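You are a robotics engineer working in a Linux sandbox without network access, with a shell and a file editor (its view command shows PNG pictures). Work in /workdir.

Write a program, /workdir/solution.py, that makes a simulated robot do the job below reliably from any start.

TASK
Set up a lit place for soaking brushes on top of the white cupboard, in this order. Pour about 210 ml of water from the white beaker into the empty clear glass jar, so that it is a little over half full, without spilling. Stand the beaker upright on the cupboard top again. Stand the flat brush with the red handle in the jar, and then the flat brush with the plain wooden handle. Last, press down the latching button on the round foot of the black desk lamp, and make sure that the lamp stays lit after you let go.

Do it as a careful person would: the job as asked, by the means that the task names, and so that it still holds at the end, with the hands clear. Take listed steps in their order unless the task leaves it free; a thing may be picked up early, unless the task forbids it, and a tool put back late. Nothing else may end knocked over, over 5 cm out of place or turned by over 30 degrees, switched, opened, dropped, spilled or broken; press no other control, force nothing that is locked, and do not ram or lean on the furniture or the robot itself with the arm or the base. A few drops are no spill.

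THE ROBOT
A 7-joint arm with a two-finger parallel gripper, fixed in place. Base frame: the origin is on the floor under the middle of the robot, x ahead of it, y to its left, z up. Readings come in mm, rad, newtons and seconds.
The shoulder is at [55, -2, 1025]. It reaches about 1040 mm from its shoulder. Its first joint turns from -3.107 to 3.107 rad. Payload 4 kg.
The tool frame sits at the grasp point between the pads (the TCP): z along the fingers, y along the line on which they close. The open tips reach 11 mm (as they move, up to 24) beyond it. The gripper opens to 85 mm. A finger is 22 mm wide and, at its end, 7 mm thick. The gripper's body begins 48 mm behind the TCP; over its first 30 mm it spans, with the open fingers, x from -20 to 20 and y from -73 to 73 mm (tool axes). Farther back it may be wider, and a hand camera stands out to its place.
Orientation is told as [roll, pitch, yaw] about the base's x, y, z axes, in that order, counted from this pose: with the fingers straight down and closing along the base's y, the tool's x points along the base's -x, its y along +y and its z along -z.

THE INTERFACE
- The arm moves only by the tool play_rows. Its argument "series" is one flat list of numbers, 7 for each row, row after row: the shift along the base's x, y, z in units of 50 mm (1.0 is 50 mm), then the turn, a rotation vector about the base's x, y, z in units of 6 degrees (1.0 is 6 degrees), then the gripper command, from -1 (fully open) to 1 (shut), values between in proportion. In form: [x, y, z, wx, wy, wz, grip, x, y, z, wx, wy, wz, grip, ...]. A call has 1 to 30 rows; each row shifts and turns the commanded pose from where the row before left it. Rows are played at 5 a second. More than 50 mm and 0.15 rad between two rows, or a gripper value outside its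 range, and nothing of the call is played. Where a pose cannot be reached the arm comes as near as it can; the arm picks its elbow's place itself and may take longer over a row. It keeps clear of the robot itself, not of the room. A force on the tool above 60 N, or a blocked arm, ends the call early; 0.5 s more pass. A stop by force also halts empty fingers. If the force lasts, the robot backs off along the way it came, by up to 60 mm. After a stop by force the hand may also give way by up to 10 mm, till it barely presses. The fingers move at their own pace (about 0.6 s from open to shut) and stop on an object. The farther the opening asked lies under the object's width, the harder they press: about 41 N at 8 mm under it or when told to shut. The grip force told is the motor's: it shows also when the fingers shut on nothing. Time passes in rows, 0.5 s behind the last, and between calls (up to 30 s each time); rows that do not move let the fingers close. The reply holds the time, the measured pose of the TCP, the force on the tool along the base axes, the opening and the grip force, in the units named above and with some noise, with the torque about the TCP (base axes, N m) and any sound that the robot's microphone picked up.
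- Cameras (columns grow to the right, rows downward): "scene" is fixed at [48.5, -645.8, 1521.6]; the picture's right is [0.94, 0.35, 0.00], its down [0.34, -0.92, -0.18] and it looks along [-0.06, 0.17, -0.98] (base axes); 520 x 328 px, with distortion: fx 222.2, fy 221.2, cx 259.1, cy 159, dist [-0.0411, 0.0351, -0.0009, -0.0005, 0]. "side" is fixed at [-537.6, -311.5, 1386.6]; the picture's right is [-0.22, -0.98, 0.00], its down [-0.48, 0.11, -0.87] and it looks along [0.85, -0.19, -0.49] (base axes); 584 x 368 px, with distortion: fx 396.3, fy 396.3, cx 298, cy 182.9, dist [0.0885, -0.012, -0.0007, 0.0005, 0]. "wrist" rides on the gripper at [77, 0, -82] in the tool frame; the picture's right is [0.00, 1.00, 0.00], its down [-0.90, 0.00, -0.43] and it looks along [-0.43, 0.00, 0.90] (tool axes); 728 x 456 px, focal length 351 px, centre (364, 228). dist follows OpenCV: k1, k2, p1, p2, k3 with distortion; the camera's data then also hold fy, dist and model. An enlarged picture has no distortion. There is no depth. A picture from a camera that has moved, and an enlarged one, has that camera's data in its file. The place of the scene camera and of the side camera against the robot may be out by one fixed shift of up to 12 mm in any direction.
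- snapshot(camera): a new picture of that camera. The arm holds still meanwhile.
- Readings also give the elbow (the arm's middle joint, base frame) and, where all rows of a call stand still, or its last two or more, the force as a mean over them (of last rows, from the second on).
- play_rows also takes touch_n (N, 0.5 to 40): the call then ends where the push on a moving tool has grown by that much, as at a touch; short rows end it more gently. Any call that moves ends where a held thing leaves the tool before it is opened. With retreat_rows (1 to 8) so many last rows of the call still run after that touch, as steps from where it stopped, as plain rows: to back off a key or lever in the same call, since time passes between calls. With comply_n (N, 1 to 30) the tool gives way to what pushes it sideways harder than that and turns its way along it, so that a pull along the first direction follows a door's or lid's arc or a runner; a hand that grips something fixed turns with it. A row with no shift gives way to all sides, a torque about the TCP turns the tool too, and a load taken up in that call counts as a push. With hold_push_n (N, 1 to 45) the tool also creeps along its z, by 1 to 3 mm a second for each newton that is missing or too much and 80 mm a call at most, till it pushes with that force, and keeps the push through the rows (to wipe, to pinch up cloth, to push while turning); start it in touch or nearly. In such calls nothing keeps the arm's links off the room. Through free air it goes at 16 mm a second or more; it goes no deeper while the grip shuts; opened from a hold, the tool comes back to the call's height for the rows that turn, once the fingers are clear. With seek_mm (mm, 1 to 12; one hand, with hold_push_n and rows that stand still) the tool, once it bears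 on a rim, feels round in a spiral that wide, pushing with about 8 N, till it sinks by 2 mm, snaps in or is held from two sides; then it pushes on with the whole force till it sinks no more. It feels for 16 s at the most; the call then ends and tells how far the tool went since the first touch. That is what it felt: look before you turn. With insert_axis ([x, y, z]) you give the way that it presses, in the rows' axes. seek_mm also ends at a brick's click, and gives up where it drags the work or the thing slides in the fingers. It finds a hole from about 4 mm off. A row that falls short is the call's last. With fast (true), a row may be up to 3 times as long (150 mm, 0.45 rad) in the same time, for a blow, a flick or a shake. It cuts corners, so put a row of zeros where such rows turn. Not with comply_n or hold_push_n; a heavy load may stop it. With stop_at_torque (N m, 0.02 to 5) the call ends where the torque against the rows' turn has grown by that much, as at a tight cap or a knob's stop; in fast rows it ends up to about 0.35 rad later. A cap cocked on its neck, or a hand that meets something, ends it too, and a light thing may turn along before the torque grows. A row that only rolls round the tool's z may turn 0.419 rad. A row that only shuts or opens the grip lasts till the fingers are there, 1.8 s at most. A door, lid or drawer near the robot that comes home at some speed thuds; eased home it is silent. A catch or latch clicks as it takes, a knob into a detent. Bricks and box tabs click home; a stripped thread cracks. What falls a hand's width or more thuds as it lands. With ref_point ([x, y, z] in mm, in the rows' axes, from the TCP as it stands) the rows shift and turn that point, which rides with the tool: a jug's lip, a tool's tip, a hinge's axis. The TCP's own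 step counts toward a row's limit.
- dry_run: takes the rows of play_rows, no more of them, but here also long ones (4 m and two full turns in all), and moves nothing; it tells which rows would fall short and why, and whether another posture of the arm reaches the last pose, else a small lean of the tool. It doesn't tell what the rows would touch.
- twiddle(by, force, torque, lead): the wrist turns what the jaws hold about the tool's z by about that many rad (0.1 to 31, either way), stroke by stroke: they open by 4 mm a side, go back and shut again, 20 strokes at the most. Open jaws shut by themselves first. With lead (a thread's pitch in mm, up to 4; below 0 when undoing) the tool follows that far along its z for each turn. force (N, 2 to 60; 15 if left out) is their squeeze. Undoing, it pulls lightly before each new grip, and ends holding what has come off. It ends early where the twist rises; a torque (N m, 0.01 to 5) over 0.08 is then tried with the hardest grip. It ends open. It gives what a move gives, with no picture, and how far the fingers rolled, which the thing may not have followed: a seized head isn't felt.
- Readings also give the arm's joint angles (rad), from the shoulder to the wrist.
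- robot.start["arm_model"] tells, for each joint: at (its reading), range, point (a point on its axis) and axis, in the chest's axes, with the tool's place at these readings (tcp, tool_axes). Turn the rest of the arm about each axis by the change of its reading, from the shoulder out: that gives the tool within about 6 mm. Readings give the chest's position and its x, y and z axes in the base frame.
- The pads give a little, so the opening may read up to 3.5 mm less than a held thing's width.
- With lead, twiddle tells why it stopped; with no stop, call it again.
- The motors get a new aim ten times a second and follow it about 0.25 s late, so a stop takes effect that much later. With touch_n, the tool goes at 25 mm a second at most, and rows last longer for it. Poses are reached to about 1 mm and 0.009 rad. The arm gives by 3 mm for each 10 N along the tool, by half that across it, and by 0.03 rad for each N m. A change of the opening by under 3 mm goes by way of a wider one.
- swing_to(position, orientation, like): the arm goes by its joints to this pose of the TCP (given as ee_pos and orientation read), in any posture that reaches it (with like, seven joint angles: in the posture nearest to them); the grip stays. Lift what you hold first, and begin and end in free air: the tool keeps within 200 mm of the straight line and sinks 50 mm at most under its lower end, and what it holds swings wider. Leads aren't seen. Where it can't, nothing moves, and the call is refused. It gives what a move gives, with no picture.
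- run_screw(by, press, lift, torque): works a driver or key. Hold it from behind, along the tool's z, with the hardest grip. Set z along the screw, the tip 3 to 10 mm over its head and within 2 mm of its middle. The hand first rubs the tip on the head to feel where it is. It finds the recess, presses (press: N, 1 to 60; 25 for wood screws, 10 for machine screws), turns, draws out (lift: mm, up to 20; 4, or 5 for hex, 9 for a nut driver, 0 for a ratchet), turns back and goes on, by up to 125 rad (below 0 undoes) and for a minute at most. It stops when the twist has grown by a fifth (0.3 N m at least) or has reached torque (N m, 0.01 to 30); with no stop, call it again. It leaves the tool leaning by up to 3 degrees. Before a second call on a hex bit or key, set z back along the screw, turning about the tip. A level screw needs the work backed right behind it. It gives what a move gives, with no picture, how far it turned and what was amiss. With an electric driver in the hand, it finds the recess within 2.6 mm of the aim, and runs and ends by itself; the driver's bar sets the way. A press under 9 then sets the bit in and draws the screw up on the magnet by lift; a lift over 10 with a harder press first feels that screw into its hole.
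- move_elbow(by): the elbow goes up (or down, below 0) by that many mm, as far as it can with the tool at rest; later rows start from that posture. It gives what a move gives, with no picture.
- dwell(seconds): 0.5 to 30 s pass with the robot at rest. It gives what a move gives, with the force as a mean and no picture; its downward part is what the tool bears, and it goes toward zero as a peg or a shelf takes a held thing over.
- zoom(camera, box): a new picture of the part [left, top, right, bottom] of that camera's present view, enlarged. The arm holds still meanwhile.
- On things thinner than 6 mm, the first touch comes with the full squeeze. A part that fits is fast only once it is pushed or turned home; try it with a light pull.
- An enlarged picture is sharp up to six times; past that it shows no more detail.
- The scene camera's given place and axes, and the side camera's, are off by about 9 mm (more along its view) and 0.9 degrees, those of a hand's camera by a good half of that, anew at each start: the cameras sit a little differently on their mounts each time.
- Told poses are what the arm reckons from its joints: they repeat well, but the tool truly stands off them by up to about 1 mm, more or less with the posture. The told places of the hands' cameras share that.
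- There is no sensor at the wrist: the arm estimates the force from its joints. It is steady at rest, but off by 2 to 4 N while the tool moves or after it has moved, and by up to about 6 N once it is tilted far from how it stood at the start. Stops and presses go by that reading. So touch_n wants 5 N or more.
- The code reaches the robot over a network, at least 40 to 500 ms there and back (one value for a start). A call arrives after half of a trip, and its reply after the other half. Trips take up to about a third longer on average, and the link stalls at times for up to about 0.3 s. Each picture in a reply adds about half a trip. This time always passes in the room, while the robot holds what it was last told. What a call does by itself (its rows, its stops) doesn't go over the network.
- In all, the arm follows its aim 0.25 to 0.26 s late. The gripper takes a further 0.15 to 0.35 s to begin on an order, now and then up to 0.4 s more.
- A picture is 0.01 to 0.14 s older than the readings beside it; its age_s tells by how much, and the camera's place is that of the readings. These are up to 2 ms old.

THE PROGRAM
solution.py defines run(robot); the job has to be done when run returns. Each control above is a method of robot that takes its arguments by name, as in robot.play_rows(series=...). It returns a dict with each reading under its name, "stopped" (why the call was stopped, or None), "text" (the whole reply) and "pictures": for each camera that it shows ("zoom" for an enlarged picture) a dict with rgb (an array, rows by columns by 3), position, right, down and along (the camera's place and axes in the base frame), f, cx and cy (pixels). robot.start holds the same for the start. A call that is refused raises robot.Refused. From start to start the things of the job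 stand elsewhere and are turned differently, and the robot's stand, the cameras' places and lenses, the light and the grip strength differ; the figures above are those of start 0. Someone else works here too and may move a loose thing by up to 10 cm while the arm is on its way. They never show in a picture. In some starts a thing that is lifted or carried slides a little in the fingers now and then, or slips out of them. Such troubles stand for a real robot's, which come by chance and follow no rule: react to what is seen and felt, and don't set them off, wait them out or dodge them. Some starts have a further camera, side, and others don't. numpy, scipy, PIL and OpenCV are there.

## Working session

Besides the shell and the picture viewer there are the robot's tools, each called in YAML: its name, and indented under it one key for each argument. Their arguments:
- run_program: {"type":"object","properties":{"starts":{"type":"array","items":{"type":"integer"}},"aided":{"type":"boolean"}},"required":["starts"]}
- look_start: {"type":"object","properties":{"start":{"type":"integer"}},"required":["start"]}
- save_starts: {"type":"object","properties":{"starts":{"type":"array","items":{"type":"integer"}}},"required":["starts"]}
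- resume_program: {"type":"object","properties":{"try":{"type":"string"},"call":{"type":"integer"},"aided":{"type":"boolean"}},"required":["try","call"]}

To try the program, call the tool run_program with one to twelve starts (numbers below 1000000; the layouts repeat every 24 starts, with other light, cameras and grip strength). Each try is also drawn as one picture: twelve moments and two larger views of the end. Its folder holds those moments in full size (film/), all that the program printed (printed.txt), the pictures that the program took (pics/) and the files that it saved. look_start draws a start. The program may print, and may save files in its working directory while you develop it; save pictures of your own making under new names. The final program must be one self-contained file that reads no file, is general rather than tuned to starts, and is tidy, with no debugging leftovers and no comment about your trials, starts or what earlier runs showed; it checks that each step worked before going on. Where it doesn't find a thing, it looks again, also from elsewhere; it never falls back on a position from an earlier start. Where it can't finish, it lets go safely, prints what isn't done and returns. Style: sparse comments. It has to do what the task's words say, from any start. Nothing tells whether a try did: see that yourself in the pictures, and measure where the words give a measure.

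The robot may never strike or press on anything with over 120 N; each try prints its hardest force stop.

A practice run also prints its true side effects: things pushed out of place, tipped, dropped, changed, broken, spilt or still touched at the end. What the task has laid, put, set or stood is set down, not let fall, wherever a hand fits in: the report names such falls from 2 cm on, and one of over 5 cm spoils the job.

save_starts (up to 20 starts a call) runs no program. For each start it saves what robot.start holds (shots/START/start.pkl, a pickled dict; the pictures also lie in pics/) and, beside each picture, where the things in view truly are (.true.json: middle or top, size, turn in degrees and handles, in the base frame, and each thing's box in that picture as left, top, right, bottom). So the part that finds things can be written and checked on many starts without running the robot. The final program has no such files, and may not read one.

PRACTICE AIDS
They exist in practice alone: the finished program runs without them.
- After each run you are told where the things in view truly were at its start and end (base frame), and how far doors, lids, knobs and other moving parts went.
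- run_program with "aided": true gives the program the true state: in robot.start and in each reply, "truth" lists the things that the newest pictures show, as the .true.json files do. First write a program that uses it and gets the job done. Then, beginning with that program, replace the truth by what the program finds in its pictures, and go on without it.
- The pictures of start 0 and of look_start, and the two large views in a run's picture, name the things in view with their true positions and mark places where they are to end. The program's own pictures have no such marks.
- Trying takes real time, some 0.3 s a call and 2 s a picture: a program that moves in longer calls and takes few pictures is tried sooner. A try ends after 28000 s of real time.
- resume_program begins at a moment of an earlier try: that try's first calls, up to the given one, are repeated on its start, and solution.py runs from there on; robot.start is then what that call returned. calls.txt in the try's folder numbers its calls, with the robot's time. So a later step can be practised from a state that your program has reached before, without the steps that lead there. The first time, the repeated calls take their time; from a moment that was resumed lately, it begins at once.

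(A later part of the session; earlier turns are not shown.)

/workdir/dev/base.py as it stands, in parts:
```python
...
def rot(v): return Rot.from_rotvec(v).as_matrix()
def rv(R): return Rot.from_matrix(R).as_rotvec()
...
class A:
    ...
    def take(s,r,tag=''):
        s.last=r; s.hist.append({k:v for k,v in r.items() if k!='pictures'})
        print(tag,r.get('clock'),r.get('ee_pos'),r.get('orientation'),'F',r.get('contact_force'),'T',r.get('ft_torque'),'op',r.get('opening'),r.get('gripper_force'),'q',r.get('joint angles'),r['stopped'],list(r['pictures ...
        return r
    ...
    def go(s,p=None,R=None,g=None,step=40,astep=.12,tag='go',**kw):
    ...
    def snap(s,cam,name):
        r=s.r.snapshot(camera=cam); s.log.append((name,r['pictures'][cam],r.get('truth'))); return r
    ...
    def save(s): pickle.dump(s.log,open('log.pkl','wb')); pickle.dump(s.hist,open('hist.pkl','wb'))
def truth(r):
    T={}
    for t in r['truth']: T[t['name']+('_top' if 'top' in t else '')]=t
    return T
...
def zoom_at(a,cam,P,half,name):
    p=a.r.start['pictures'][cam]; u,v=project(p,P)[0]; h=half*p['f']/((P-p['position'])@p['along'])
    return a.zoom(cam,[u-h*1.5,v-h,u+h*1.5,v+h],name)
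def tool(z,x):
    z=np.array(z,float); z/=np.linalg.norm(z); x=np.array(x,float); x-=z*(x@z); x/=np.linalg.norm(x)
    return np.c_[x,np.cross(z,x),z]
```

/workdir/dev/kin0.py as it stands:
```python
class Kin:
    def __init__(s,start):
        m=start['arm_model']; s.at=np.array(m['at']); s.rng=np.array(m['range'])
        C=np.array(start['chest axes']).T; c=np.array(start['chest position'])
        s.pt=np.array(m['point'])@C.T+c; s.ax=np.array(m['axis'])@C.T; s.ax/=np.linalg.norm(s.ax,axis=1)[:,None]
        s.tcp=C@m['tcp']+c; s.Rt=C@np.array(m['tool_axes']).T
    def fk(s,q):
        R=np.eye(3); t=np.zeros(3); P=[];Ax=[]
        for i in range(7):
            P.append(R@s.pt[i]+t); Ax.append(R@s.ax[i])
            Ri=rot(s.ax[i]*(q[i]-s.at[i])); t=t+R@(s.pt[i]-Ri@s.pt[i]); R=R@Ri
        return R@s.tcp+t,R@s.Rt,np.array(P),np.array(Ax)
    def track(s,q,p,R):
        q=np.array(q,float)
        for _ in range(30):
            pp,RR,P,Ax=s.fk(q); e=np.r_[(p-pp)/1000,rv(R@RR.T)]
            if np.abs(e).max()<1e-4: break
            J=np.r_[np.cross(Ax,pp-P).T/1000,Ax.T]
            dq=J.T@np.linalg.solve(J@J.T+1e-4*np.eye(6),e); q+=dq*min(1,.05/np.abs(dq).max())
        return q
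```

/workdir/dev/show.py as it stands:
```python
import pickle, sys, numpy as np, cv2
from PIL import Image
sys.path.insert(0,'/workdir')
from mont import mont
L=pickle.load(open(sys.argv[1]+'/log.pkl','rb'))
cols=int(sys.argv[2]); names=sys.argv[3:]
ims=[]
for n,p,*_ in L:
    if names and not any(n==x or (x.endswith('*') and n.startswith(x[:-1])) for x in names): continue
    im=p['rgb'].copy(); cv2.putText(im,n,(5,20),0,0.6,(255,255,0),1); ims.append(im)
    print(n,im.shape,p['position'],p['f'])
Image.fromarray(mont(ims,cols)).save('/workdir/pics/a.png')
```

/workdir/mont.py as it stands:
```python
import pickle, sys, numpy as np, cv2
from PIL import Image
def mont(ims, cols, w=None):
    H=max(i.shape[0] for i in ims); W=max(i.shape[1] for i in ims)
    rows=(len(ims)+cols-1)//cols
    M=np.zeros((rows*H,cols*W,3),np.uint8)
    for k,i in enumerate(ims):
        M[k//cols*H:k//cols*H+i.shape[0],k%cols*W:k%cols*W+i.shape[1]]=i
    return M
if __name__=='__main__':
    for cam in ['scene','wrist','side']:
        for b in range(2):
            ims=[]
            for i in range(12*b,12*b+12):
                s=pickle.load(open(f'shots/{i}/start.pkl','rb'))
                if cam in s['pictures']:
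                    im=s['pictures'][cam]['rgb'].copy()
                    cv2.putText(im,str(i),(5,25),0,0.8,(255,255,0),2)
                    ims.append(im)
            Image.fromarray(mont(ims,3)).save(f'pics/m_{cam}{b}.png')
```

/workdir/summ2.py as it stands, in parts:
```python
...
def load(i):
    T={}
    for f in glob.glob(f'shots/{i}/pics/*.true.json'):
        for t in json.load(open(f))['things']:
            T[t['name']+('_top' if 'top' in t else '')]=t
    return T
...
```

View /workdir/pics/a.png

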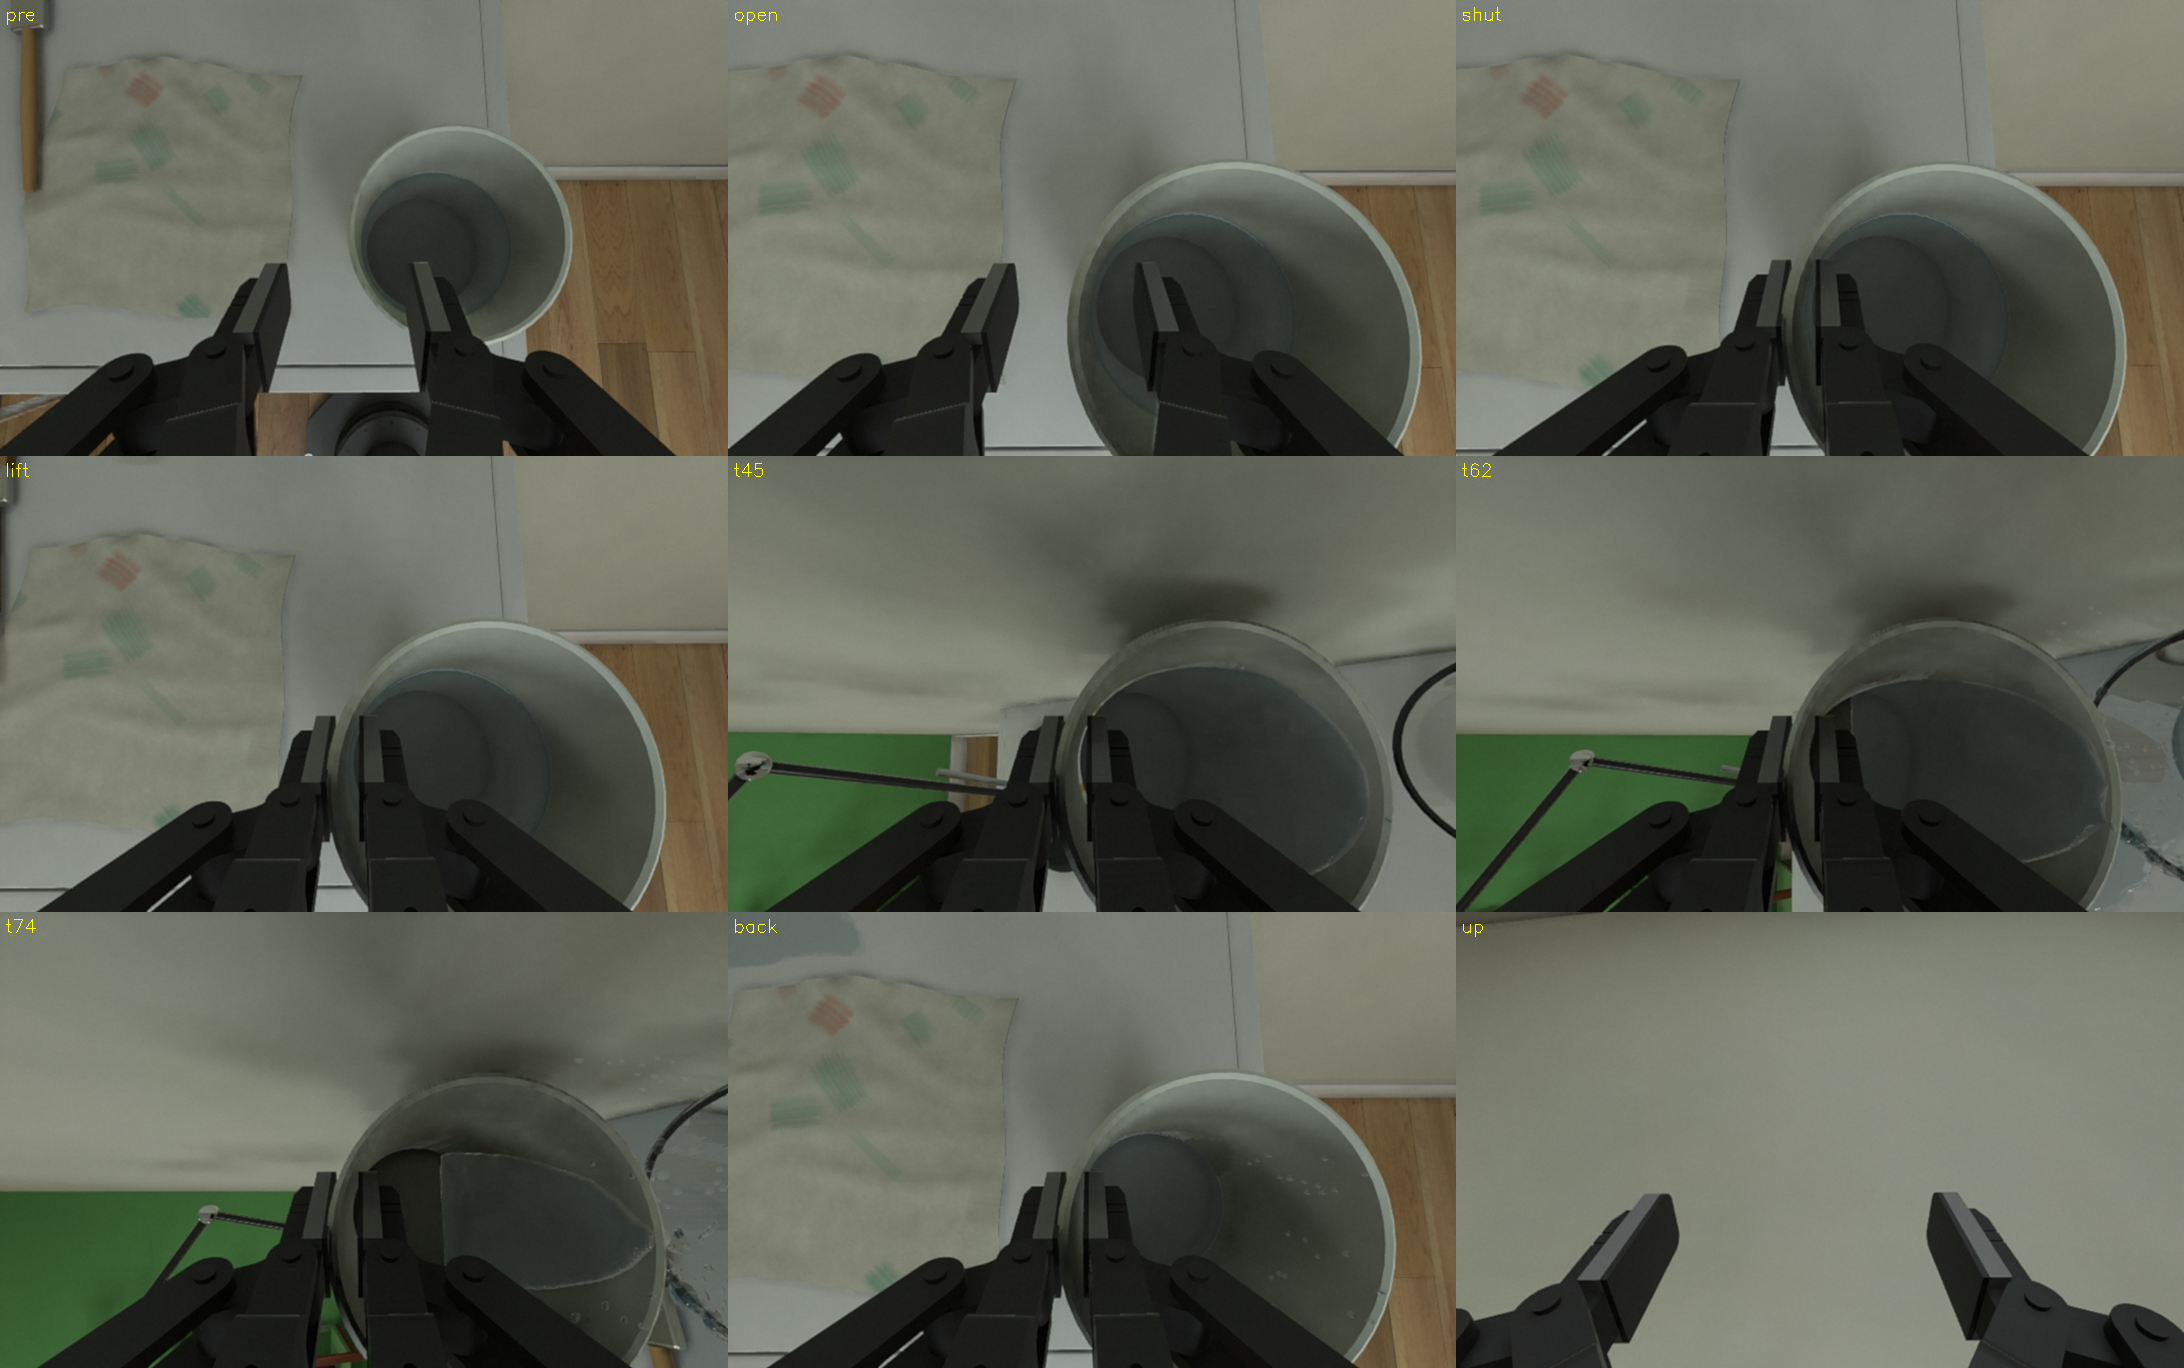

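```bash
cd /workdir; python3 dev/show.py runs/004_start0 3 s56 sf60 s62 sf66 s68 s74 jar_side jar_scene jar_w1 >/dev/null
```

```text
(no output)
```

View /workdir/pics/a.png

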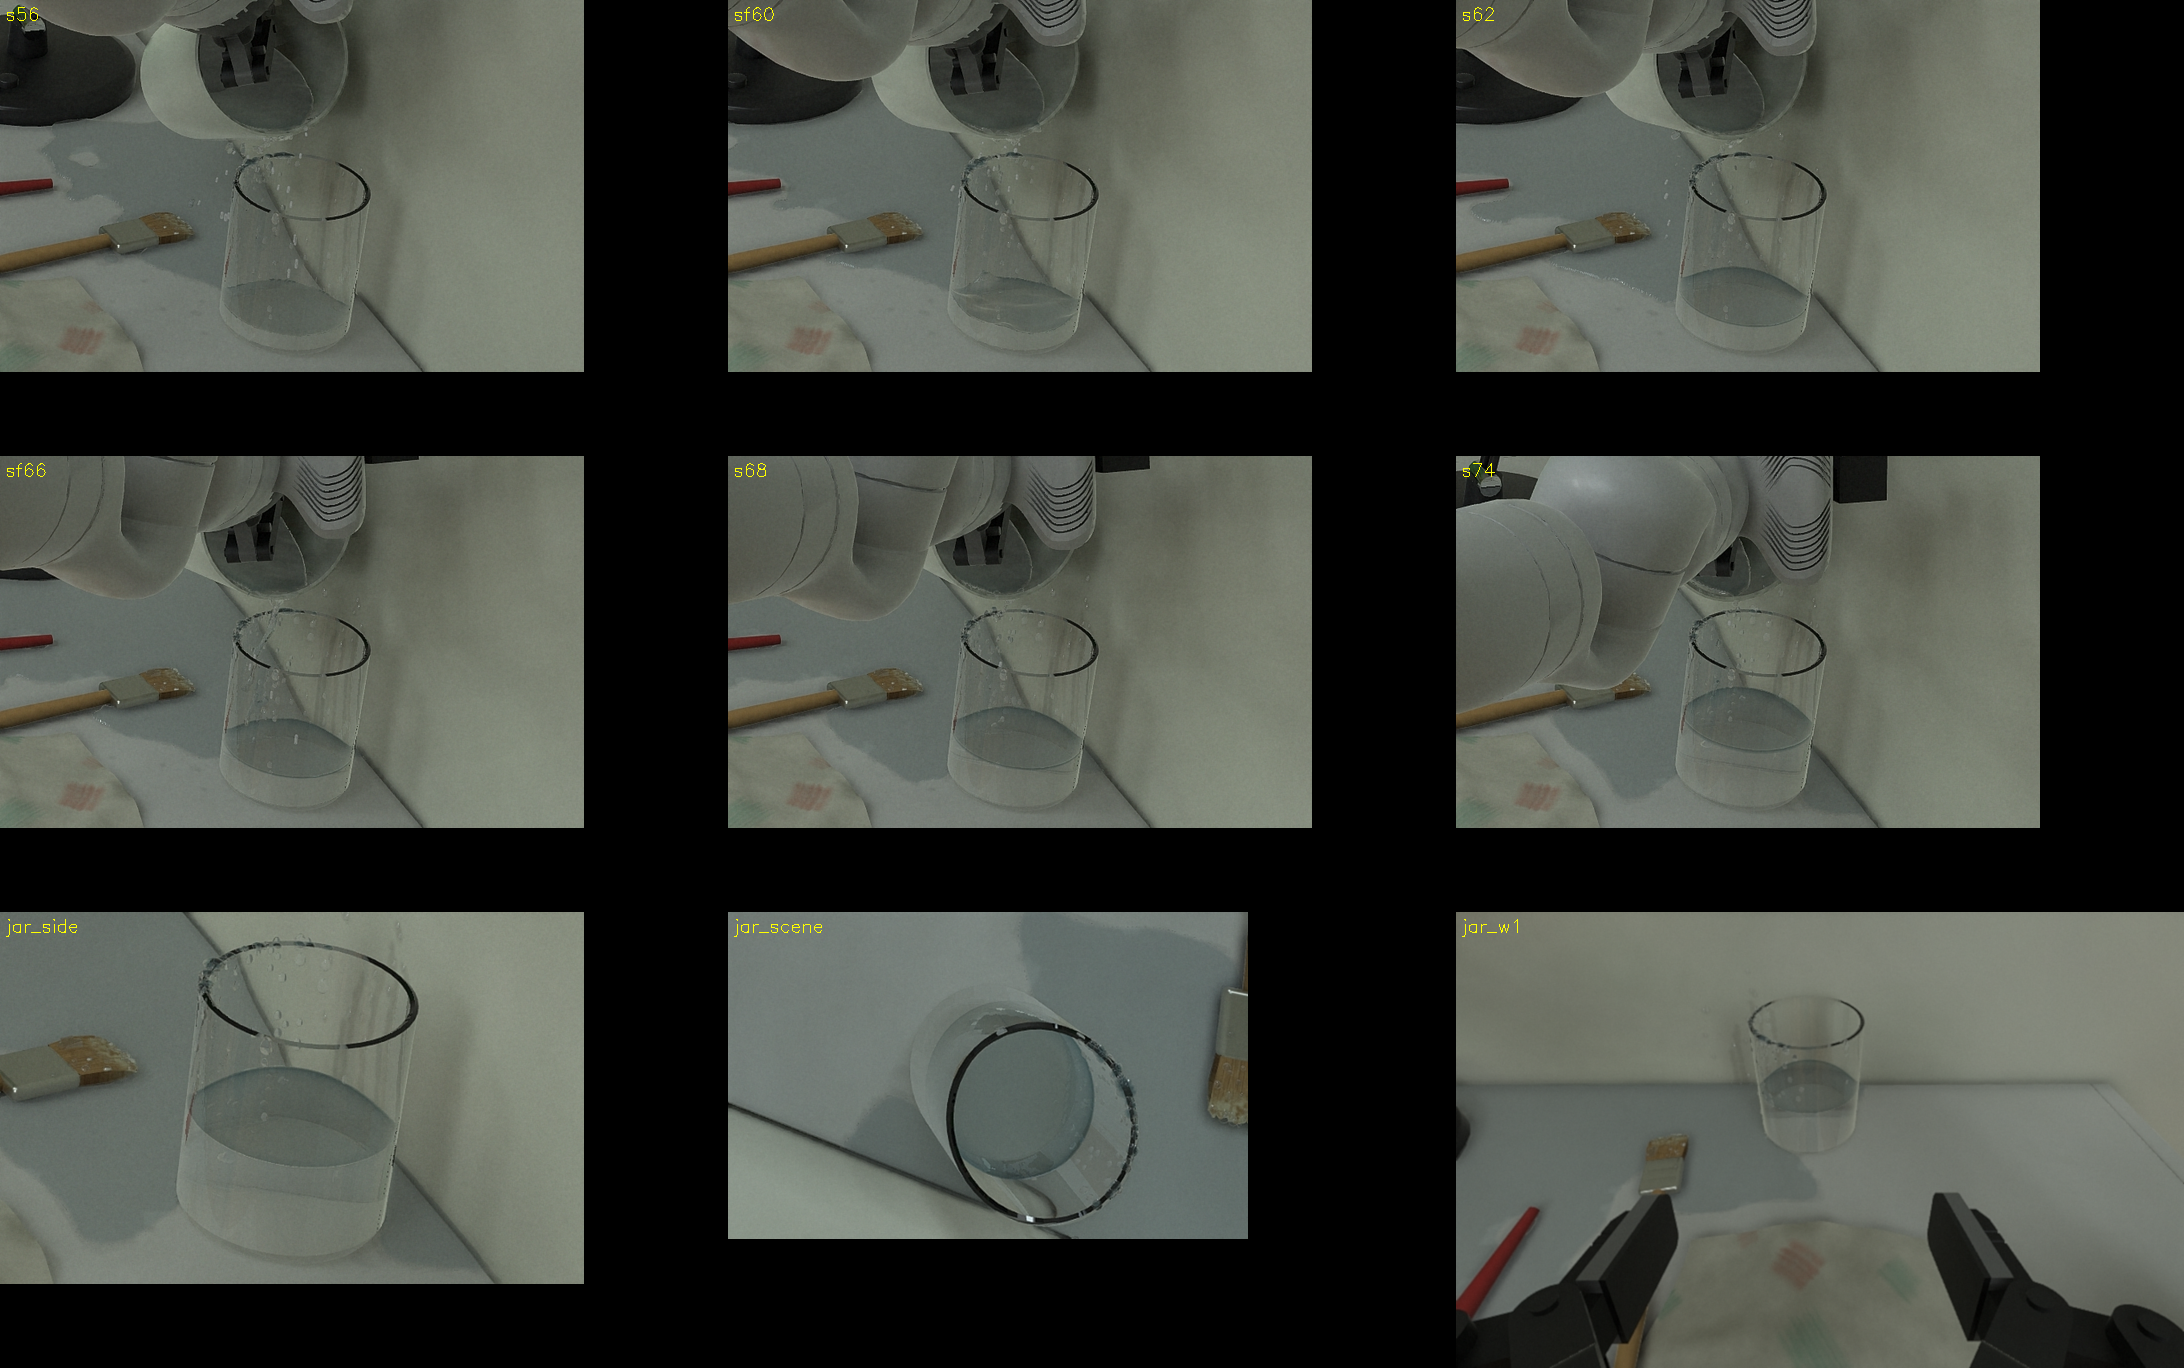

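```bash
cd /workdir; cat > dev/p3.py <<'E'
def run(robot):
    a=A(robot); T=truth(robot.start)
    b=np.array(T['white beaker']['centre']); j=np.array(T['water jar']['centre'])
    psi=np.radians(25)
    Rg=tool(-Z*np.cos(psi)-Y*np.sin(psi),Z)
    rim=np.array([b[0],b[1],920.]); g=rim+46*X-Z*12
    a.go(g+Z*130,Rg,g=0.)
    a.go(g-Rg[:,2]*60)
    a.go(g,step=15); a.snap('wrist','open')
    a.go(g=1.)
    a.go(g+Z*25,step=8)
    a.go(g+Z*125,step=20)
    lip0=rim-47*X
    def pose(lip,th):
        Rt=rot(-Y*np.radians(th)); return lip+Rt@(g-lip0),Rt@Rg
    jr=np.array([j[0],j[1],895.])
    a.go(*pose(jr+[30,60,120],20),step=15,astep=.04)
    a.go(*pose(jr+[-15,0,75],38),step=10,astep=.03)
    a.take(robot.dwell(seconds=1.5),'dwell')
    def lipat(th): return jr+[-15,0,6+50*np.tan(np.radians(90-th))]
    a.go(*pose(lipat(42),42),step=8,astep=.02)
    C=jr+[15,0,10]
    zoom_at(a,'side',C,65,'a42')
    for th,st in((48,.02),(56,.1),(62,.1)):
        a.go(*pose(lipat(th),th),step=30,astep=st,tag=f'th{th}')
        for k in range(4):
            r=zoom_at(a,'side',C,65,f'a{th}_{k}'); print(r['clock'],truth(r).get('white beaker'))
            time.sleep(.3*k)
    a.go(*pose(lipat(42),42),step=30,astep=.1)
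    a.go(*pose(jr+[30,60,120],20),step=15,astep=.04)
    a.save()
E
cat dev/base.py dev/p3.py > solution.py
```

```text
(no output)
```

run_program:
  starts: [8]
  aided: true

```text
start 8: the program crashed; ended at 23 s after 14 calls; force stops 0; side effects: beaker tipped; spilled 4 ml or g; beaker is still touched; something was spilt; picture: runs/005_start8/film.png
truly, at the start (base frame, mm): white beaker middle [62.0, -482.0, 860.0], turned 166.0 degrees; water jar middle [209.0, -627.0, 847.0], turned -168.0 degrees; supply cupboard top top [400.0, -498.0, 800.0], turned 180.0 degrees; red flat brush middle [466.0, -481.0, 805.0], turned -71.0 degrees; water jar top [209.0, -627.0, 805.0], turned -168.0 degrees; wooden paste brush middle [349.0, -590.0, 805.0], turned -80.0 degrees; desk lamp switch middle [603.0, -558.0, 822.0], slid to -0.0 (shut 0.0, open 2.0); paint rag middle [275.0, -434.0, 801.0], its own corners [[171.0, -332.0, 801.0], [170.0, -527.0, 801.0], [367.0, -529.0, 801.0], [368.0, -335.0, 802.0]], 100% lying open
truly, at the end (base frame, mm): white beaker middle [273.0, -631.0, 943.0], turned 163.0 degrees; water jar middle [209.0, -627.0, 847.0], turned -168.0 degrees; supply cupboard top top [400.0, -498.0, 800.0], turned 180.0 degrees; red flat brush middle [466.0, -481.0, 805.0], turned -71.0 degrees; water jar top [209.0, -627.0, 805.0], turned -168.0 degrees; wooden paste brush middle [349.0, -590.0, 805.0], turned -80.0 degrees; desk lamp switch middle [603.0, -558.0, 822.0], slid to -0.0 (shut 0.0, open 2.0); paint rag middle [275.0, -434.0, 801.0], its own corners [[171.0, -332.0, 801.0], [170.0, -527.0, 801.0], [367.0, -529.0, 801.0], [368.0, -335.0, 802.0]], 100% lying open; desk lamp middle [650.0, -486.0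, 1028.0], turned 180.0 degrees
truly, parts that move: desk lamp switch slides from 0 (shut) to 2 (open) mm: -0 at the start, -0 to -0 on the way, -0 at the end; right supply cupboard door turns from 0 (shut) to 108 (open) degrees: 0 at the start, 0 to 0 on the way, 0 at the end
go 3.5 [108.6, -482.0, 1037.7] [0.005, 0.438, 1.578] F [-1.2, 0.1, -0.4] T [-0.25, -0.31, 0.02] op 42.4 0.0 q [-1.613, 0.164, -0.208, 1.81, 0.15, 0.744, -0.239] None []
go 4.5 [108.4, -456.2, 962.5] [0.003, 0.438, 1.574] F [-1.2, 0.5, 0.5] T [-0.05, -0.18, -0.12] op 42.4 0.1 q [-1.616, 0.206, -0.227, 2.037, 0.257, 0.482, -0.363] None []
go 5.9 [108.3, -481.6, 907.0] [0.003, 0.435, 1.574] F [-1.0, -0.2, -0.1] T [-0.06, -0.21, -0.06] op 42.4 0.1 q [-1.539, 0.353, -0.133, 2.054, 0.347, 0.323, -0.449] None []
go 8.3 [108.1, -481.6, 908.3] [0.012, 0.436, 1.581] F [-0.9, -1.3, 2.2] T [-0.13, -0.02, 0.03] op 6.8 21.4 q [-1.529, 0.351, -0.124, 2.053, 0.356, 0.326, -0.454] None []
go 9.7 [108.3, -481.6, 931.9] [-0.002, 0.436, 1.573] F [-1.1, -0.4, -5.3] T [-0.05, -0.22, -0.17] op 6.5 22.2 q [-1.583, 0.309, -0.18, 2.016, 0.293, 0.403, -0.391] None []
go 11.3 [108.2, -481.3, 1032.3] [-0.002, 0.436, 1.573] F [-1.0, 0.0, -4.2] T [-0.17, -0.39, -0.04] op 6.5 22.3 q [-1.634, 0.168, -0.227, 1.824, 0.15, 0.728, -0.241] None []
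go 15.1 [330.6, -566.5, 1034.9] [-0.383, 0.409, 1.416] F [-2.3, 1.1, -4.4] T [-0.24, -0.37, -0.04] op 6.5 21.8 q [-1.429, 0.457, -0.36, 1.487, 0.072, 0.679, -0.543] None []
go 17.9 [274.7, -627.1, 1017.6] [-0.709, 0.341, 1.294] F [-1.7, -1.7, -2.5] T [0.33, 0.02, -0.02] op 6.5 21.6 q [-1.892, 0.651, -0.686, 1.485, -0.241, 0.55, -0.117] None []
dwell 20.0 [274.9, -626.9, 1017.7] [-0.709, 0.341, 1.294] F [-1.6, -1.3, -2.4] T [0.32, 0.03, -0.05] op 6.5 22.4 q [-1.89, 0.649, -0.684, 1.487, -0.241, 0.55, -0.119] None []
go 21.4 [270.6, -627.5, 1010.5] [-0.784, 0.319, 1.267] F [-1.8, -1.6, -2.9] T [0.24, -0.09, 0.07] op 6.5 22.4 q [-1.976, 0.702, -0.77, 1.52, -0.291, 0.503, -0.042] None []
th48 23.3 [264.5, -627.2, 1007.5] [-0.886, 0.288, 1.239] F [-1.1, -2.4, -3.5] T [0.17, -0.12, 0.14] op 6.5 22.0 q [-2.084, 0.782, -0.887, 1.55, -0.346, 0.466, 0.052] None []
Traceback (most recent call last):
  File "solution.py", line 78, in run
    r=zoom_at(a,'side',C,65,f'a{th}_{k}'); print(r['clock'],truth(r).get('white beaker'))
                                                 ~^^^^^^^^^
KeyError: 'clock'
```

```bash
cd /workdir; sed -i "s/print(r\['clock'\],truth(r)/print(truth(r)/" dev/p3.py; cat dev/base.py dev/p3.py > solution.py
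```

```text
(no output)
```

run_program:
  starts: [8]
  aided: true

```text
start 8: the program ran to its end; ended at 37 s after 29 calls; force stops 0; side effects: spilled 15 ml or g; beaker is still touched; something was spilt; picture: runs/006_start8/film.png
truly, at the start (base frame, mm): white beaker middle [62.0, -482.0, 860.0], turned 166.0 degrees; water jar middle [209.0, -627.0, 847.0], turned -168.0 degrees; supply cupboard top top [400.0, -498.0, 800.0], turned 180.0 degrees; red flat brush middle [466.0, -481.0, 805.0], turned -71.0 degrees; water jar top [209.0, -627.0, 805.0], turned -168.0 degrees; wooden paste brush middle [349.0, -590.0, 805.0], turned -80.0 degrees; desk lamp switch middle [603.0, -558.0, 822.0], slid to -0.0 (shut 0.0, open 2.0); paint rag middle [275.0, -434.0, 801.0], its own corners [[171.0, -332.0, 801.0], [170.0, -527.0, 801.0], [367.0, -529.0, 801.0], [368.0, -335.0, 802.0]], 100% lying open
truly, at the end (base frame, mm): white beaker middle [308.0, -571.0, 975.0], turned 169.0 degrees; water jar middle [209.0, -627.0, 847.0], turned -168.0 degrees; supply cupboard top top [400.0, -498.0, 800.0], turned 180.0 degrees; red flat brush middle [466.0, -481.0, 805.0], turned -71.0 degrees; water jar top [209.0, -627.0, 805.0], turned -168.0 degrees; wooden paste brush middle [349.0, -590.0, 805.0], turned -80.0 degrees; desk lamp switch middle [603.0, -558.0, 822.0], slid to -0.0 (shut 0.0, open 2.0); paint rag middle [275.0, -434.0, 801.0], its own corners [[171.0, -332.0, 801.0], [170.0, -527.0, 801.0], [367.0, -529.0, 801.0], [368.0, -335.0, 802.0]], 100% lying open; desk lamp middle [650.0, -486.0, 1028.0], turned 180.0 degrees
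truly, parts that move: desk lamp switch slides from 0 (shut) to 2 (open) mm: -0 at the start, -0 to -0 on the way, -0 at the end; right supply cupboard door turns from 0 (shut) to 108 (open) degrees: 0 at the start, 0 to 0 on the way, 0 at the end
2.1 q [-2.089, 0.787, -0.901, 1.557, -0.321, 0.452, 0.033] None []
{'name': 'white beaker', 'centre': [273.0, -631.0, 943.0], 'size': [96.0, 94.0, 120.0], 'yaw': 164.0, 'tilt': 50, 'foot_top_z': [862.0, 1024.0]}
{'name': 'white beaker', 'centre': [273.0, -631.0, 943.0], 'size': [96.0, 94.0, 120.0], 'yaw': 164.0, 'tilt': 50, 'foot_top_z': [862.0, 1024.0]}
{'name': 'white beaker', 'centre': [273.0, -631.0, 943.0], 'size': [96.0, 94.0, 120.0], 'yaw': 164.0, 'tilt': 50, 'foot_top_z': [862.0, 1024.0]}
{'name': 'white beaker', 'centre': [273.0, -631.0, 943.0], 'size': [96.0, 94.0, 120.0], 'yaw': 164.0, 'tilt': 50, 'foot_top_z': [862.0, 1024.0]}
th56 27.1 [255.7, -626.7, 1004.8] [-1.019, 0.239, 1.201] F [-0.3, -2.3, -2.6] T [0.16, 0.17, -0.01] op 6.5 21.9 q [-2.206, 0.908, -1.033, 1.587, -0.37, 0.421, 0.131] None []
{'name': 'white beaker', 'centre': [272.0, -630.0, 943.0], 'size': [96.0, 94.0, 120.0], 'yaw': 160.0, 'tilt': 58, 'foot_top_z': [864.0, 1022.0]}
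{'name': 'white beaker', 'centre': [273.0, -630.0, 943.0], 'size': [96.0, 94.0, 120.0], 'yaw': 160.0, 'tilt': 58, 'foot_top_z': [864.0, 1022.0]}
{'name': 'white beaker', 'centre': [273.0, -630.0, 943.0], 'size': [96.0, 94.0, 120.0], 'yaw': 160.0, 'tilt': 58, 'foot_top_z': [864.0, 1022.0]}
{'name': 'white beaker', 'centre': [273.0, -630.0, 943.0], 'size': [96.0, 94.0, 120.0], 'yaw': 160.0, 'tilt': 58, 'foot_top_z': [864.0, 1022.0]}
th62 30.5 [248.2, -626.6, 1004.1] [-1.119, 0.202, 1.18] F [-0.9, -1.2, -1.6] T [0.13, 0.2, -0.01] op 6.5 21.9 q [-2.278, 1.014, -1.121, 1.602, -0.391, 0.403, 0.202] None []
{'name': 'white beaker', 'centre': [271.0, -631.0, 944.0], 'size': [96.0, 94.0, 120.0], 'yaw': 156.0, 'tilt': 64, 'foot_top_z': [868.0, 1021.0]}
{'name': 'white beaker', 'centre': [271.0, -631.0, 944.0], 'size': [96.0, 94.0, 120.0], 'yaw': 156.0, 'tilt': 64, 'foot_top_z': [868.0, 1020.0]}
{'name': 'white beaker', 'centre': [271.0, -630.0, 944.0], 'size': [96.0, 94.0, 120.0], 'yaw': 156.0, 'tilt': 64, 'foot_top_z': [867.0, 1020.0]}
{'name': 'white beaker', 'centre': [271.0, -630.0, 944.0], 'size': [96.0, 94.0, 120.0], 'yaw': 156.0, 'tilt': 64, 'foot_top_z': [868.0, 1021.0]}
go 34.2 [270.4, -627.1, 1010.0] [-0.787, 0.32, 1.265] F [-0.5, -1.6, -1.7] T [0.16, -0.02, -0.03] op 6.5 21.6 q [-1.983, 0.705, -0.78, 1.524, -0.284, 0.497, -0.045] None []
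go 36.8 [329.7, -567.4, 1035.5] [-0.382, 0.412, 1.417] F [-1.2, 0.0, -1.7] T [-0.14, -0.14, -0.1] op 6.5 21.6 q [-1.415, 0.452, -0.335, 1.489, 0.051, 0.675, -0.522] None []
```

```bash
cd /workdir; python3 dev/show.py runs/006_start8 3 a48_0 a48_1 a48_3 a56_0 a56_2 a56_3 a62_0 a62_2 a62_3 >/dev/null; python3 -c "
from PIL import Image; import numpy as np
im=np.array(Image.open('/workdir/pics/a.png')).astype(float); Image.fromarray(np.clip((im-40)*1.7,0,255).astype(np.uint8)).save('/workdir/pics/a.png')"
```

```text
(no output)
```

View /workdir/pics/a.png

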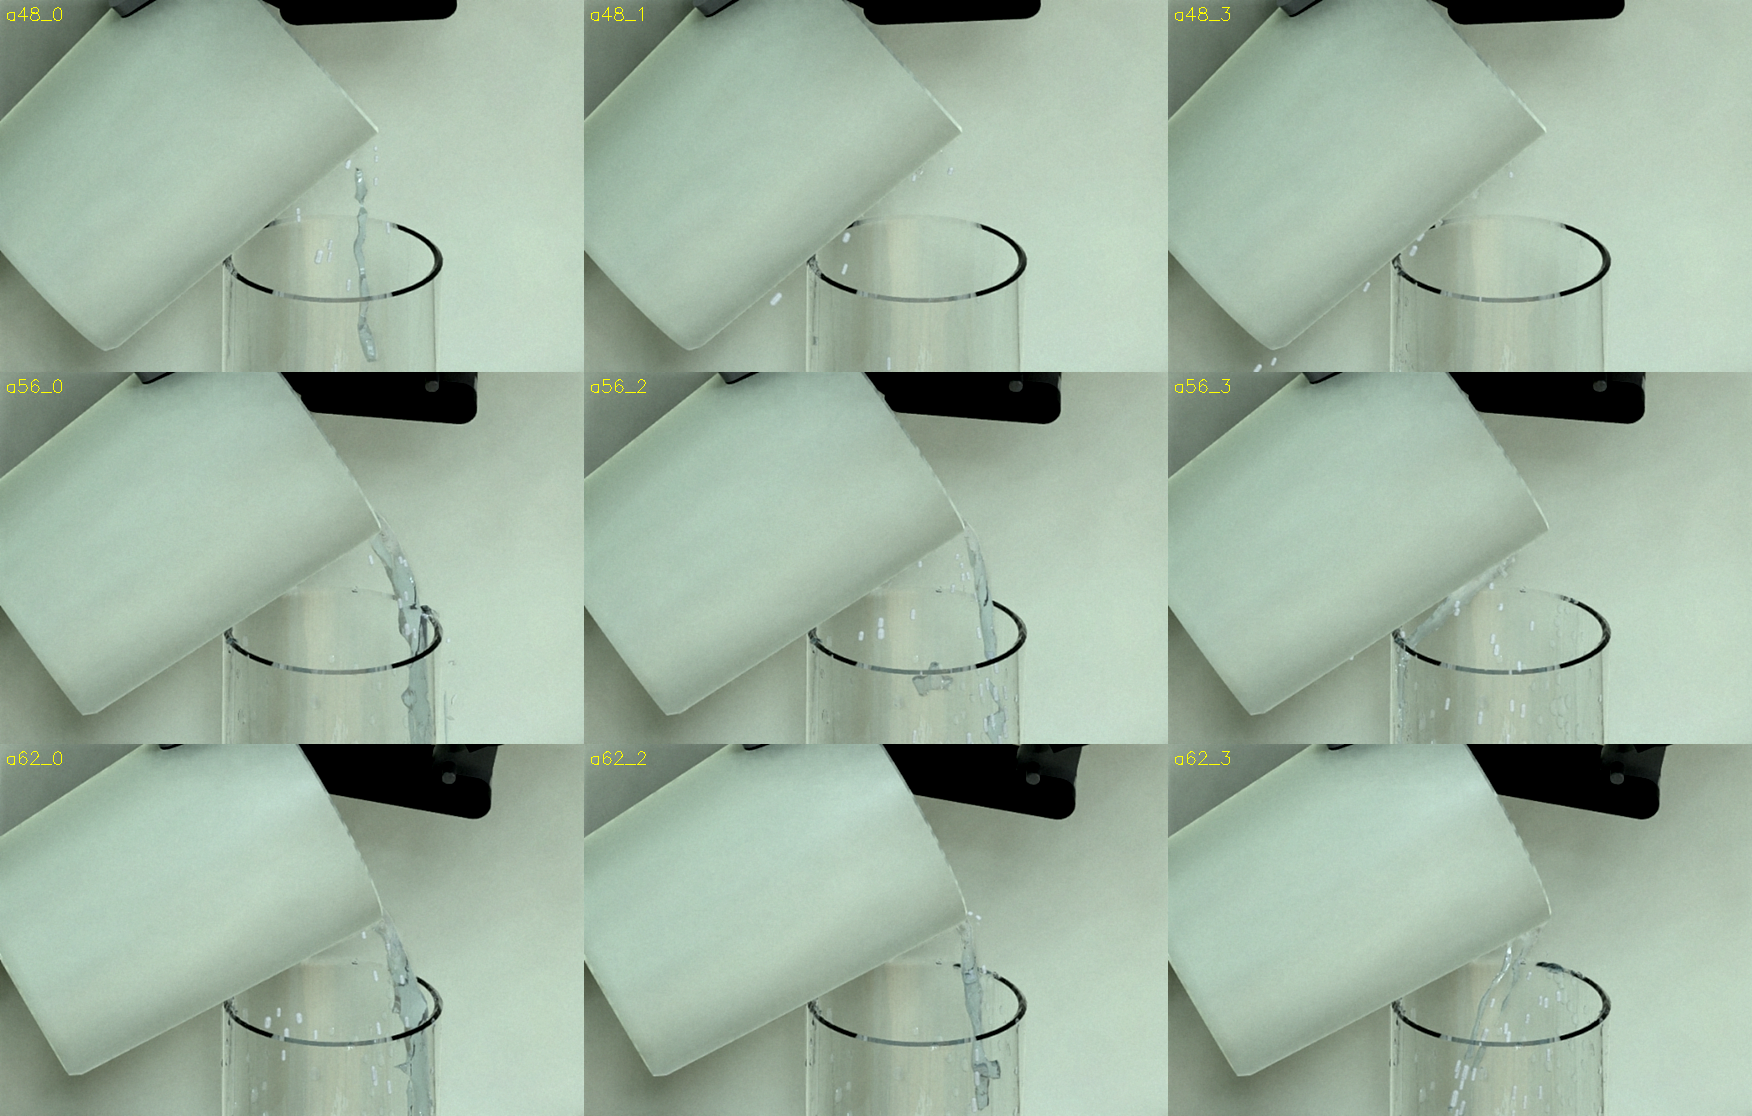

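```bash
cd /workdir; cat > dev/t_kin.py <<'E'
exec(open('dev/base.py').read()); exec(open('dev/kin0.py').read())
np.set_printoptions(precision=2,suppress=True,linewidth=200)
for run,st in (('004_start0',0),('006_start8',8)):
    s=pickle.load(open(f'shots/{st}/start.pkl','rb')); K=Kin(s); H=[s]+pickle.load(open(f'runs/{run}/hist.pkl','rb'))
    qq=np.array(s['joint angles'])
    for h0,h1 in zip(H,H[1:]):
        q=np.array(h0['joint angles']); q1=np.array(h1['joint angles'])
        if np.abs(q1-q).max()<.06: continue
        p0,Ra,_,_=K.fk(q); p1,Rb,P,_=K.fk(q1)
        n=20
        for k in range(1,n+1):
            q=K.track(q,p0+(p1-p0)*k/n,rot(rv(Rb@Ra.T)*k/n)@Ra)
        print(q1,'err',q-q1,'fk',p1-h1['ee_pos'],np.array(h1['elbow']).round())
E
python3 dev/t_kin.py
```

```text
[-1.26  0.06  0.27  2.03  0.01  0.45 -0.04] err [-0.03  0.   -0.04 -0.    0.01  0.   -0.01] fk [ 0.45  0.18 -0.11] [  62.  -26. 1445.]
[-1.37  0.12  0.16  2.28  0.02  0.13 -0.07] err [ 0.06 -0.    0.07  0.   -0.08  0.    0.08] fk [-0.62  0.24  0.05] [  65.  -52. 1442.]
[-1.47  0.31  0.07  2.26 -0.01 -0.04 -0.03] err [ 0.   -0.    0.    0.    0.01 -0.   -0.01] fk [-0.07 -0.02 -0.18] [  68. -129. 1425.]
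[-1.43  0.25  0.11  2.23 -0.01  0.06 -0.04] err [ 0.   -0.    0.    0.   -0.01 -0.    0.01] fk [-0.46  1.19 -0.77] [  69. -103. 1433.]
[-1.34  0.06  0.19  2.04  0.03  0.43 -0.07] err [-0.03  0.   -0.03 -0.    0.01  0.   -0.01] fk [ 0.02 -0.19  0.45] [  61.  -27. 1445.]
[-1.14  0.47  0.01  1.51 -0.2   0.44 -0.41] err [ 0.01 -0.    0.02  0.   -0.02  0.    0.02] fk [0.54 0.35 0.73] [ 135. -177. 1399.]
[-1.63  0.81 -0.5   1.27 -0.49  0.35 -0.  ] err [-0.    0.   -0.01 -0.    0.01 -0.   -0.01] fk [-0.48 -0.03  0.43] [  35. -303. 1316.]
[-1.8   0.91 -0.7   1.34 -0.53  0.26  0.15] err [-0.  0. -0. -0.  0. -0. -0.] fk [-0.83 -0.2   0.35] [ -20. -320. 1286.]
[-1.64  0.81 -0.5   1.28 -0.49  0.34 -0.  ] err [ 0. -0.  0.  0. -0.  0.  0.] fk [ 0.41  0.91 -0.71] [  34. -302. 1317.]
[-1.14  0.47  0.02  1.51 -0.23  0.44 -0.39] err [-0.  0. -0. -0.  0. -0. -0.] fk [-0.56 -0.11 -0.55] [ 135. -176. 1399.]
[-1.36  0.06  0.17  2.04  0.03  0.44 -0.07] err [ 0.01 -0.    0.01  0.   -0.   -0.    0.  ] fk [-0.37  0.32  0.12] [  60.  -28. 1445.]
[-1.45  0.28  0.09  2.24 -0.04  0.01  0.01] err [-0.   -0.   -0.    0.    0.01  0.   -0.01] fk [ 0.05 -0.11  0.32] [  69. -118. 1429.]
[-1.35  0.12  0.19  2.28 -0.01  0.13 -0.02] err [-0.  0. -0. -0.  0. -0. -0.] fk [ 0.17  0.56 -0.11] [  66.  -52. 1442.]
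[-1.31  0.05  0.23  2.02  0.01  0.45 -0.04] err [-0.01  0.   -0.02 -0.    0.    0.   -0.  ] fk [ 0.09  0.71 -0.13] [  61.  -25. 1445.]
[-0.38  0.99  0.89  2.27 -0.26 -0.83 -0.71] err [ 0.05  0.05  0.09  0.    0.07  0.02 -0.12] fk [-0.15 -0.38  0.45] [ 387. -140. 1250.]
[-0.42  1.35  0.84  2.13 -0.56 -1.07 -0.79] err [ 0.  0.  0.  0.  0.  0. -0.] fk [-0.29  0.15  0.7 ] [ 432. -175. 1113.]
[-0.32  1.18  1.02  1.82 -0.67 -0.69 -0.48] err [ 0.    0.01  0.01  0.    0.    0.01 -0.01] fk [-1.23  0.13  0.25] [ 429. -130. 1181.]
[-0.5   1.25  1.02  1.51 -0.66 -0.56 -0.44] err [ 0.    0.    0.01  0.    0.    0.   -0.01] fk [ 0.07 -0.01  0.4 ] [ 407. -201. 1154.]
[-0.06  0.91  1.17  2.04 -0.65 -0.63 -0.34] err [ 0.    0.01  0.01  0.    0.01  0.01 -0.01] fk [-0.32  0.38 -0.08] [ 395.  -29. 1278.]
[-0.31  1.43  1.3   1.75 -1.52 -1.33 -0.52] err [-0.   -0.01 -0.01 -0.    0.01 -0.02  0.  ] fk [-0.39 -0.05 -0.22] [ 454. -138. 1078.]
[-1.62  0.16 -0.21  1.81  0.14  0.74 -0.23] err [-0.05  0.   -0.06 -0.    0.02  0.   -0.02] fk [-0.38  0.5   0.02] [  51.  -67. 1440.]
[-1.62  0.21 -0.23  2.04  0.25  0.48 -0.36] err [ 0.04 -0.    0.05  0.   -0.02 -0.    0.02] fk [ 0.63  0.34 -0.24] [  50.  -85. 1437.]
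[-1.54  0.35 -0.13  2.05  0.34  0.33 -0.44] err [-0.01  0.   -0.01 -0.    0.01  0.   -0.01] fk [-0.26  0.36  0.34] [  59. -145. 1420.]
[-1.59  0.31 -0.18  2.02  0.29  0.41 -0.39] err [-0.  0. -0. -0.  0.  0. -0.] fk [-0.48  0.24  0.12] [  53. -126. 1426.]
[-1.7   0.17 -0.3   1.82  0.18  0.73 -0.27] err [ 0.04 -0.    0.05  0.   -0.02 -0.    0.01] fk [-0.71  0.06  0.5 ] [  46.  -69. 1440.]
[-1.43  0.46 -0.37  1.49  0.09  0.68 -0.56] err [ 0. -0.  0.  0. -0. -0.  0.] fk [ 0.46  1.05 -0.46] [  80. -183. 1403.]
[-1.9   0.65 -0.69  1.49 -0.22  0.55 -0.14] err [-0.01  0.   -0.01 -0.    0.02 -0.   -0.01] fk [-0.45  0.71 -0.36] [ -27. -237. 1362.]
[-1.98  0.7  -0.78  1.52 -0.27  0.5  -0.06] err [-0.  0. -0. -0.  0. -0. -0.] fk [-0.34  0.47  0.31] [ -53. -244. 1348.]
[-2.09  0.79 -0.9   1.56 -0.32  0.45  0.03] err [-0.  0. -0. -0.  0. -0. -0.] fk [0.17 0.25 0.32] [ -93. -252. 1325.]
[-2.21  0.91 -1.03  1.59 -0.37  0.42  0.13] err [-0.  0. -0. -0.  0. -0. -0.] fk [0.29 0.88 0.15] [-142. -259. 1288.]
[-2.28  1.01 -1.12  1.6  -0.39  0.4   0.2 ] err [-0.  0. -0. -0.  0. -0. -0.] fk [-0.55 -0.28 -0.33] [-177. -263. 1252.]
[-1.98  0.7  -0.78  1.52 -0.28  0.5  -0.04] err [-0.    0.   -0.   -0.    0.01 -0.   -0.  ] fk [-0.51  0.29  0.36] [ -54. -244. 1348.]
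[-1.42  0.45 -0.34  1.49  0.05  0.68 -0.52] err [-0.01  0.   -0.01 -0.    0.01  0.   -0.01] fk [ 0.23 -0.13  0.83] [  83. -181. 1404.]
```

```bash
cd /workdir; cat >> dev/base.py <<'E'
def path(a,poses,tag='path',**kw):
    rows=[]; p,R=a.p,a.R
    for p1,R1 in poses:
        rows+=list((p1-p)/50)+list(np.degrees(rv(R1@R.T))/6)+[a.g]; p,R=p1,R1
    r=a.take(a.r.play_rows(series=[float(x) for x in rows],**kw),tag); a.p,a.R=p,R
    return r
E
cat > dev/p4.py <<'E'
import os
def run(robot):
    print(os.getcwd())
    a=A(robot); T=truth(robot.start)
    import re
    m=re.search(r'start(\d+)',os.getcwd()); k=int(m.group(1))//24 if m else int(robot.start['pictures']['scene']['f']*10)
    P=[dict(lead=6,rate=6,s=8,end=71),dict(lead=8,rate=9,s=3,end=74),dict(lead=6,rate=6,s=0,end=71),dict(lead=5,rate=4.5,s=12,end=70)][k%4]
    print('PARAM',P)
    b=np.array(T['white beaker']['centre']); j=np.array(T['water jar']['centre'])
    psi=np.radians(25)
    Rg=tool(-Z*np.cos(psi)-Y*np.sin(psi),Z)
    rim=np.array([b[0],b[1],920.]); g=rim+46*X-Z*12
    a.go(g+Z*130,Rg,g=0.); a.snap('wrist','pre')
    a.go(g-Rg[:,2]*60)
    a.go(g,step=15); a.snap('wrist','open')
    a.go(g=1.)
    a.go(g+Z*25,step=8)
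    a.go(g+Z*125,step=20); a.snap('wrist','lift')
    ax=rot(-Y*np.radians(2))
    lip0=g+ax@(rim-47.5*X-g)+[1,-3,0]
    jr=np.array([j[0],j[1],895.])
    def pose(lip,th):
        Rt=rot(-Y*np.radians(th-2)); return lip+Rt@(g-lip0),Rt@Rg
    def at(s,th,c=4): return pose(jr+[-s,0,c+(39+s)*np.tan(np.radians(88-th))],th)
    a.go(*pose(jr+[30,60,120],20),step=15,astep=.04)
    a.go(*at(18,40,15),step=10,astep=.03)
    a.go(*at(18,43),step=4,astep=.01)
    a.take(robot.dwell(seconds=1.5),'dwell'); a.snap('wrist','ready')
    C=jr+[15,0,10]
    zoom_at(a,'side',C,65,'ready_s')
    th=48+P['lead']; seq=[at(17,43+(th-43)/3),at(15,43+(th-43)*2/3),at((15+P['s'])/2,th)]
    n=int(round((P['end']-th)/P['rate']*5))
    for i in range(1,n+1): seq.append(at(P['s'],th+(P['end']-th)*i/n))
    seq+=[at(P['s']+4,P['end']-7),at(P['s']+10,P['end']-13),at(22,P['end']-15)]
    path(a,seq)
    zoom_at(a,'side',C,65,'end_s')
    a.take(robot.dwell(seconds=2),'dwell')
    a.go(*at(22,35,15),step=10,astep=.04)
    a.go(*pose(jr+[30,60,120],10),step=15,astep=.04)
    a.go(g+Z*125,Rg,step=20,astep=.04); a.snap('wrist','back')
    zoom_at(a,'side',j,70,'jar_side'); zoom_at(a,'scene',j,110,'jar_scene')
    a.save()
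E
cat dev/base.py dev/p4.py > solution.py
```

```text
(no output)
```

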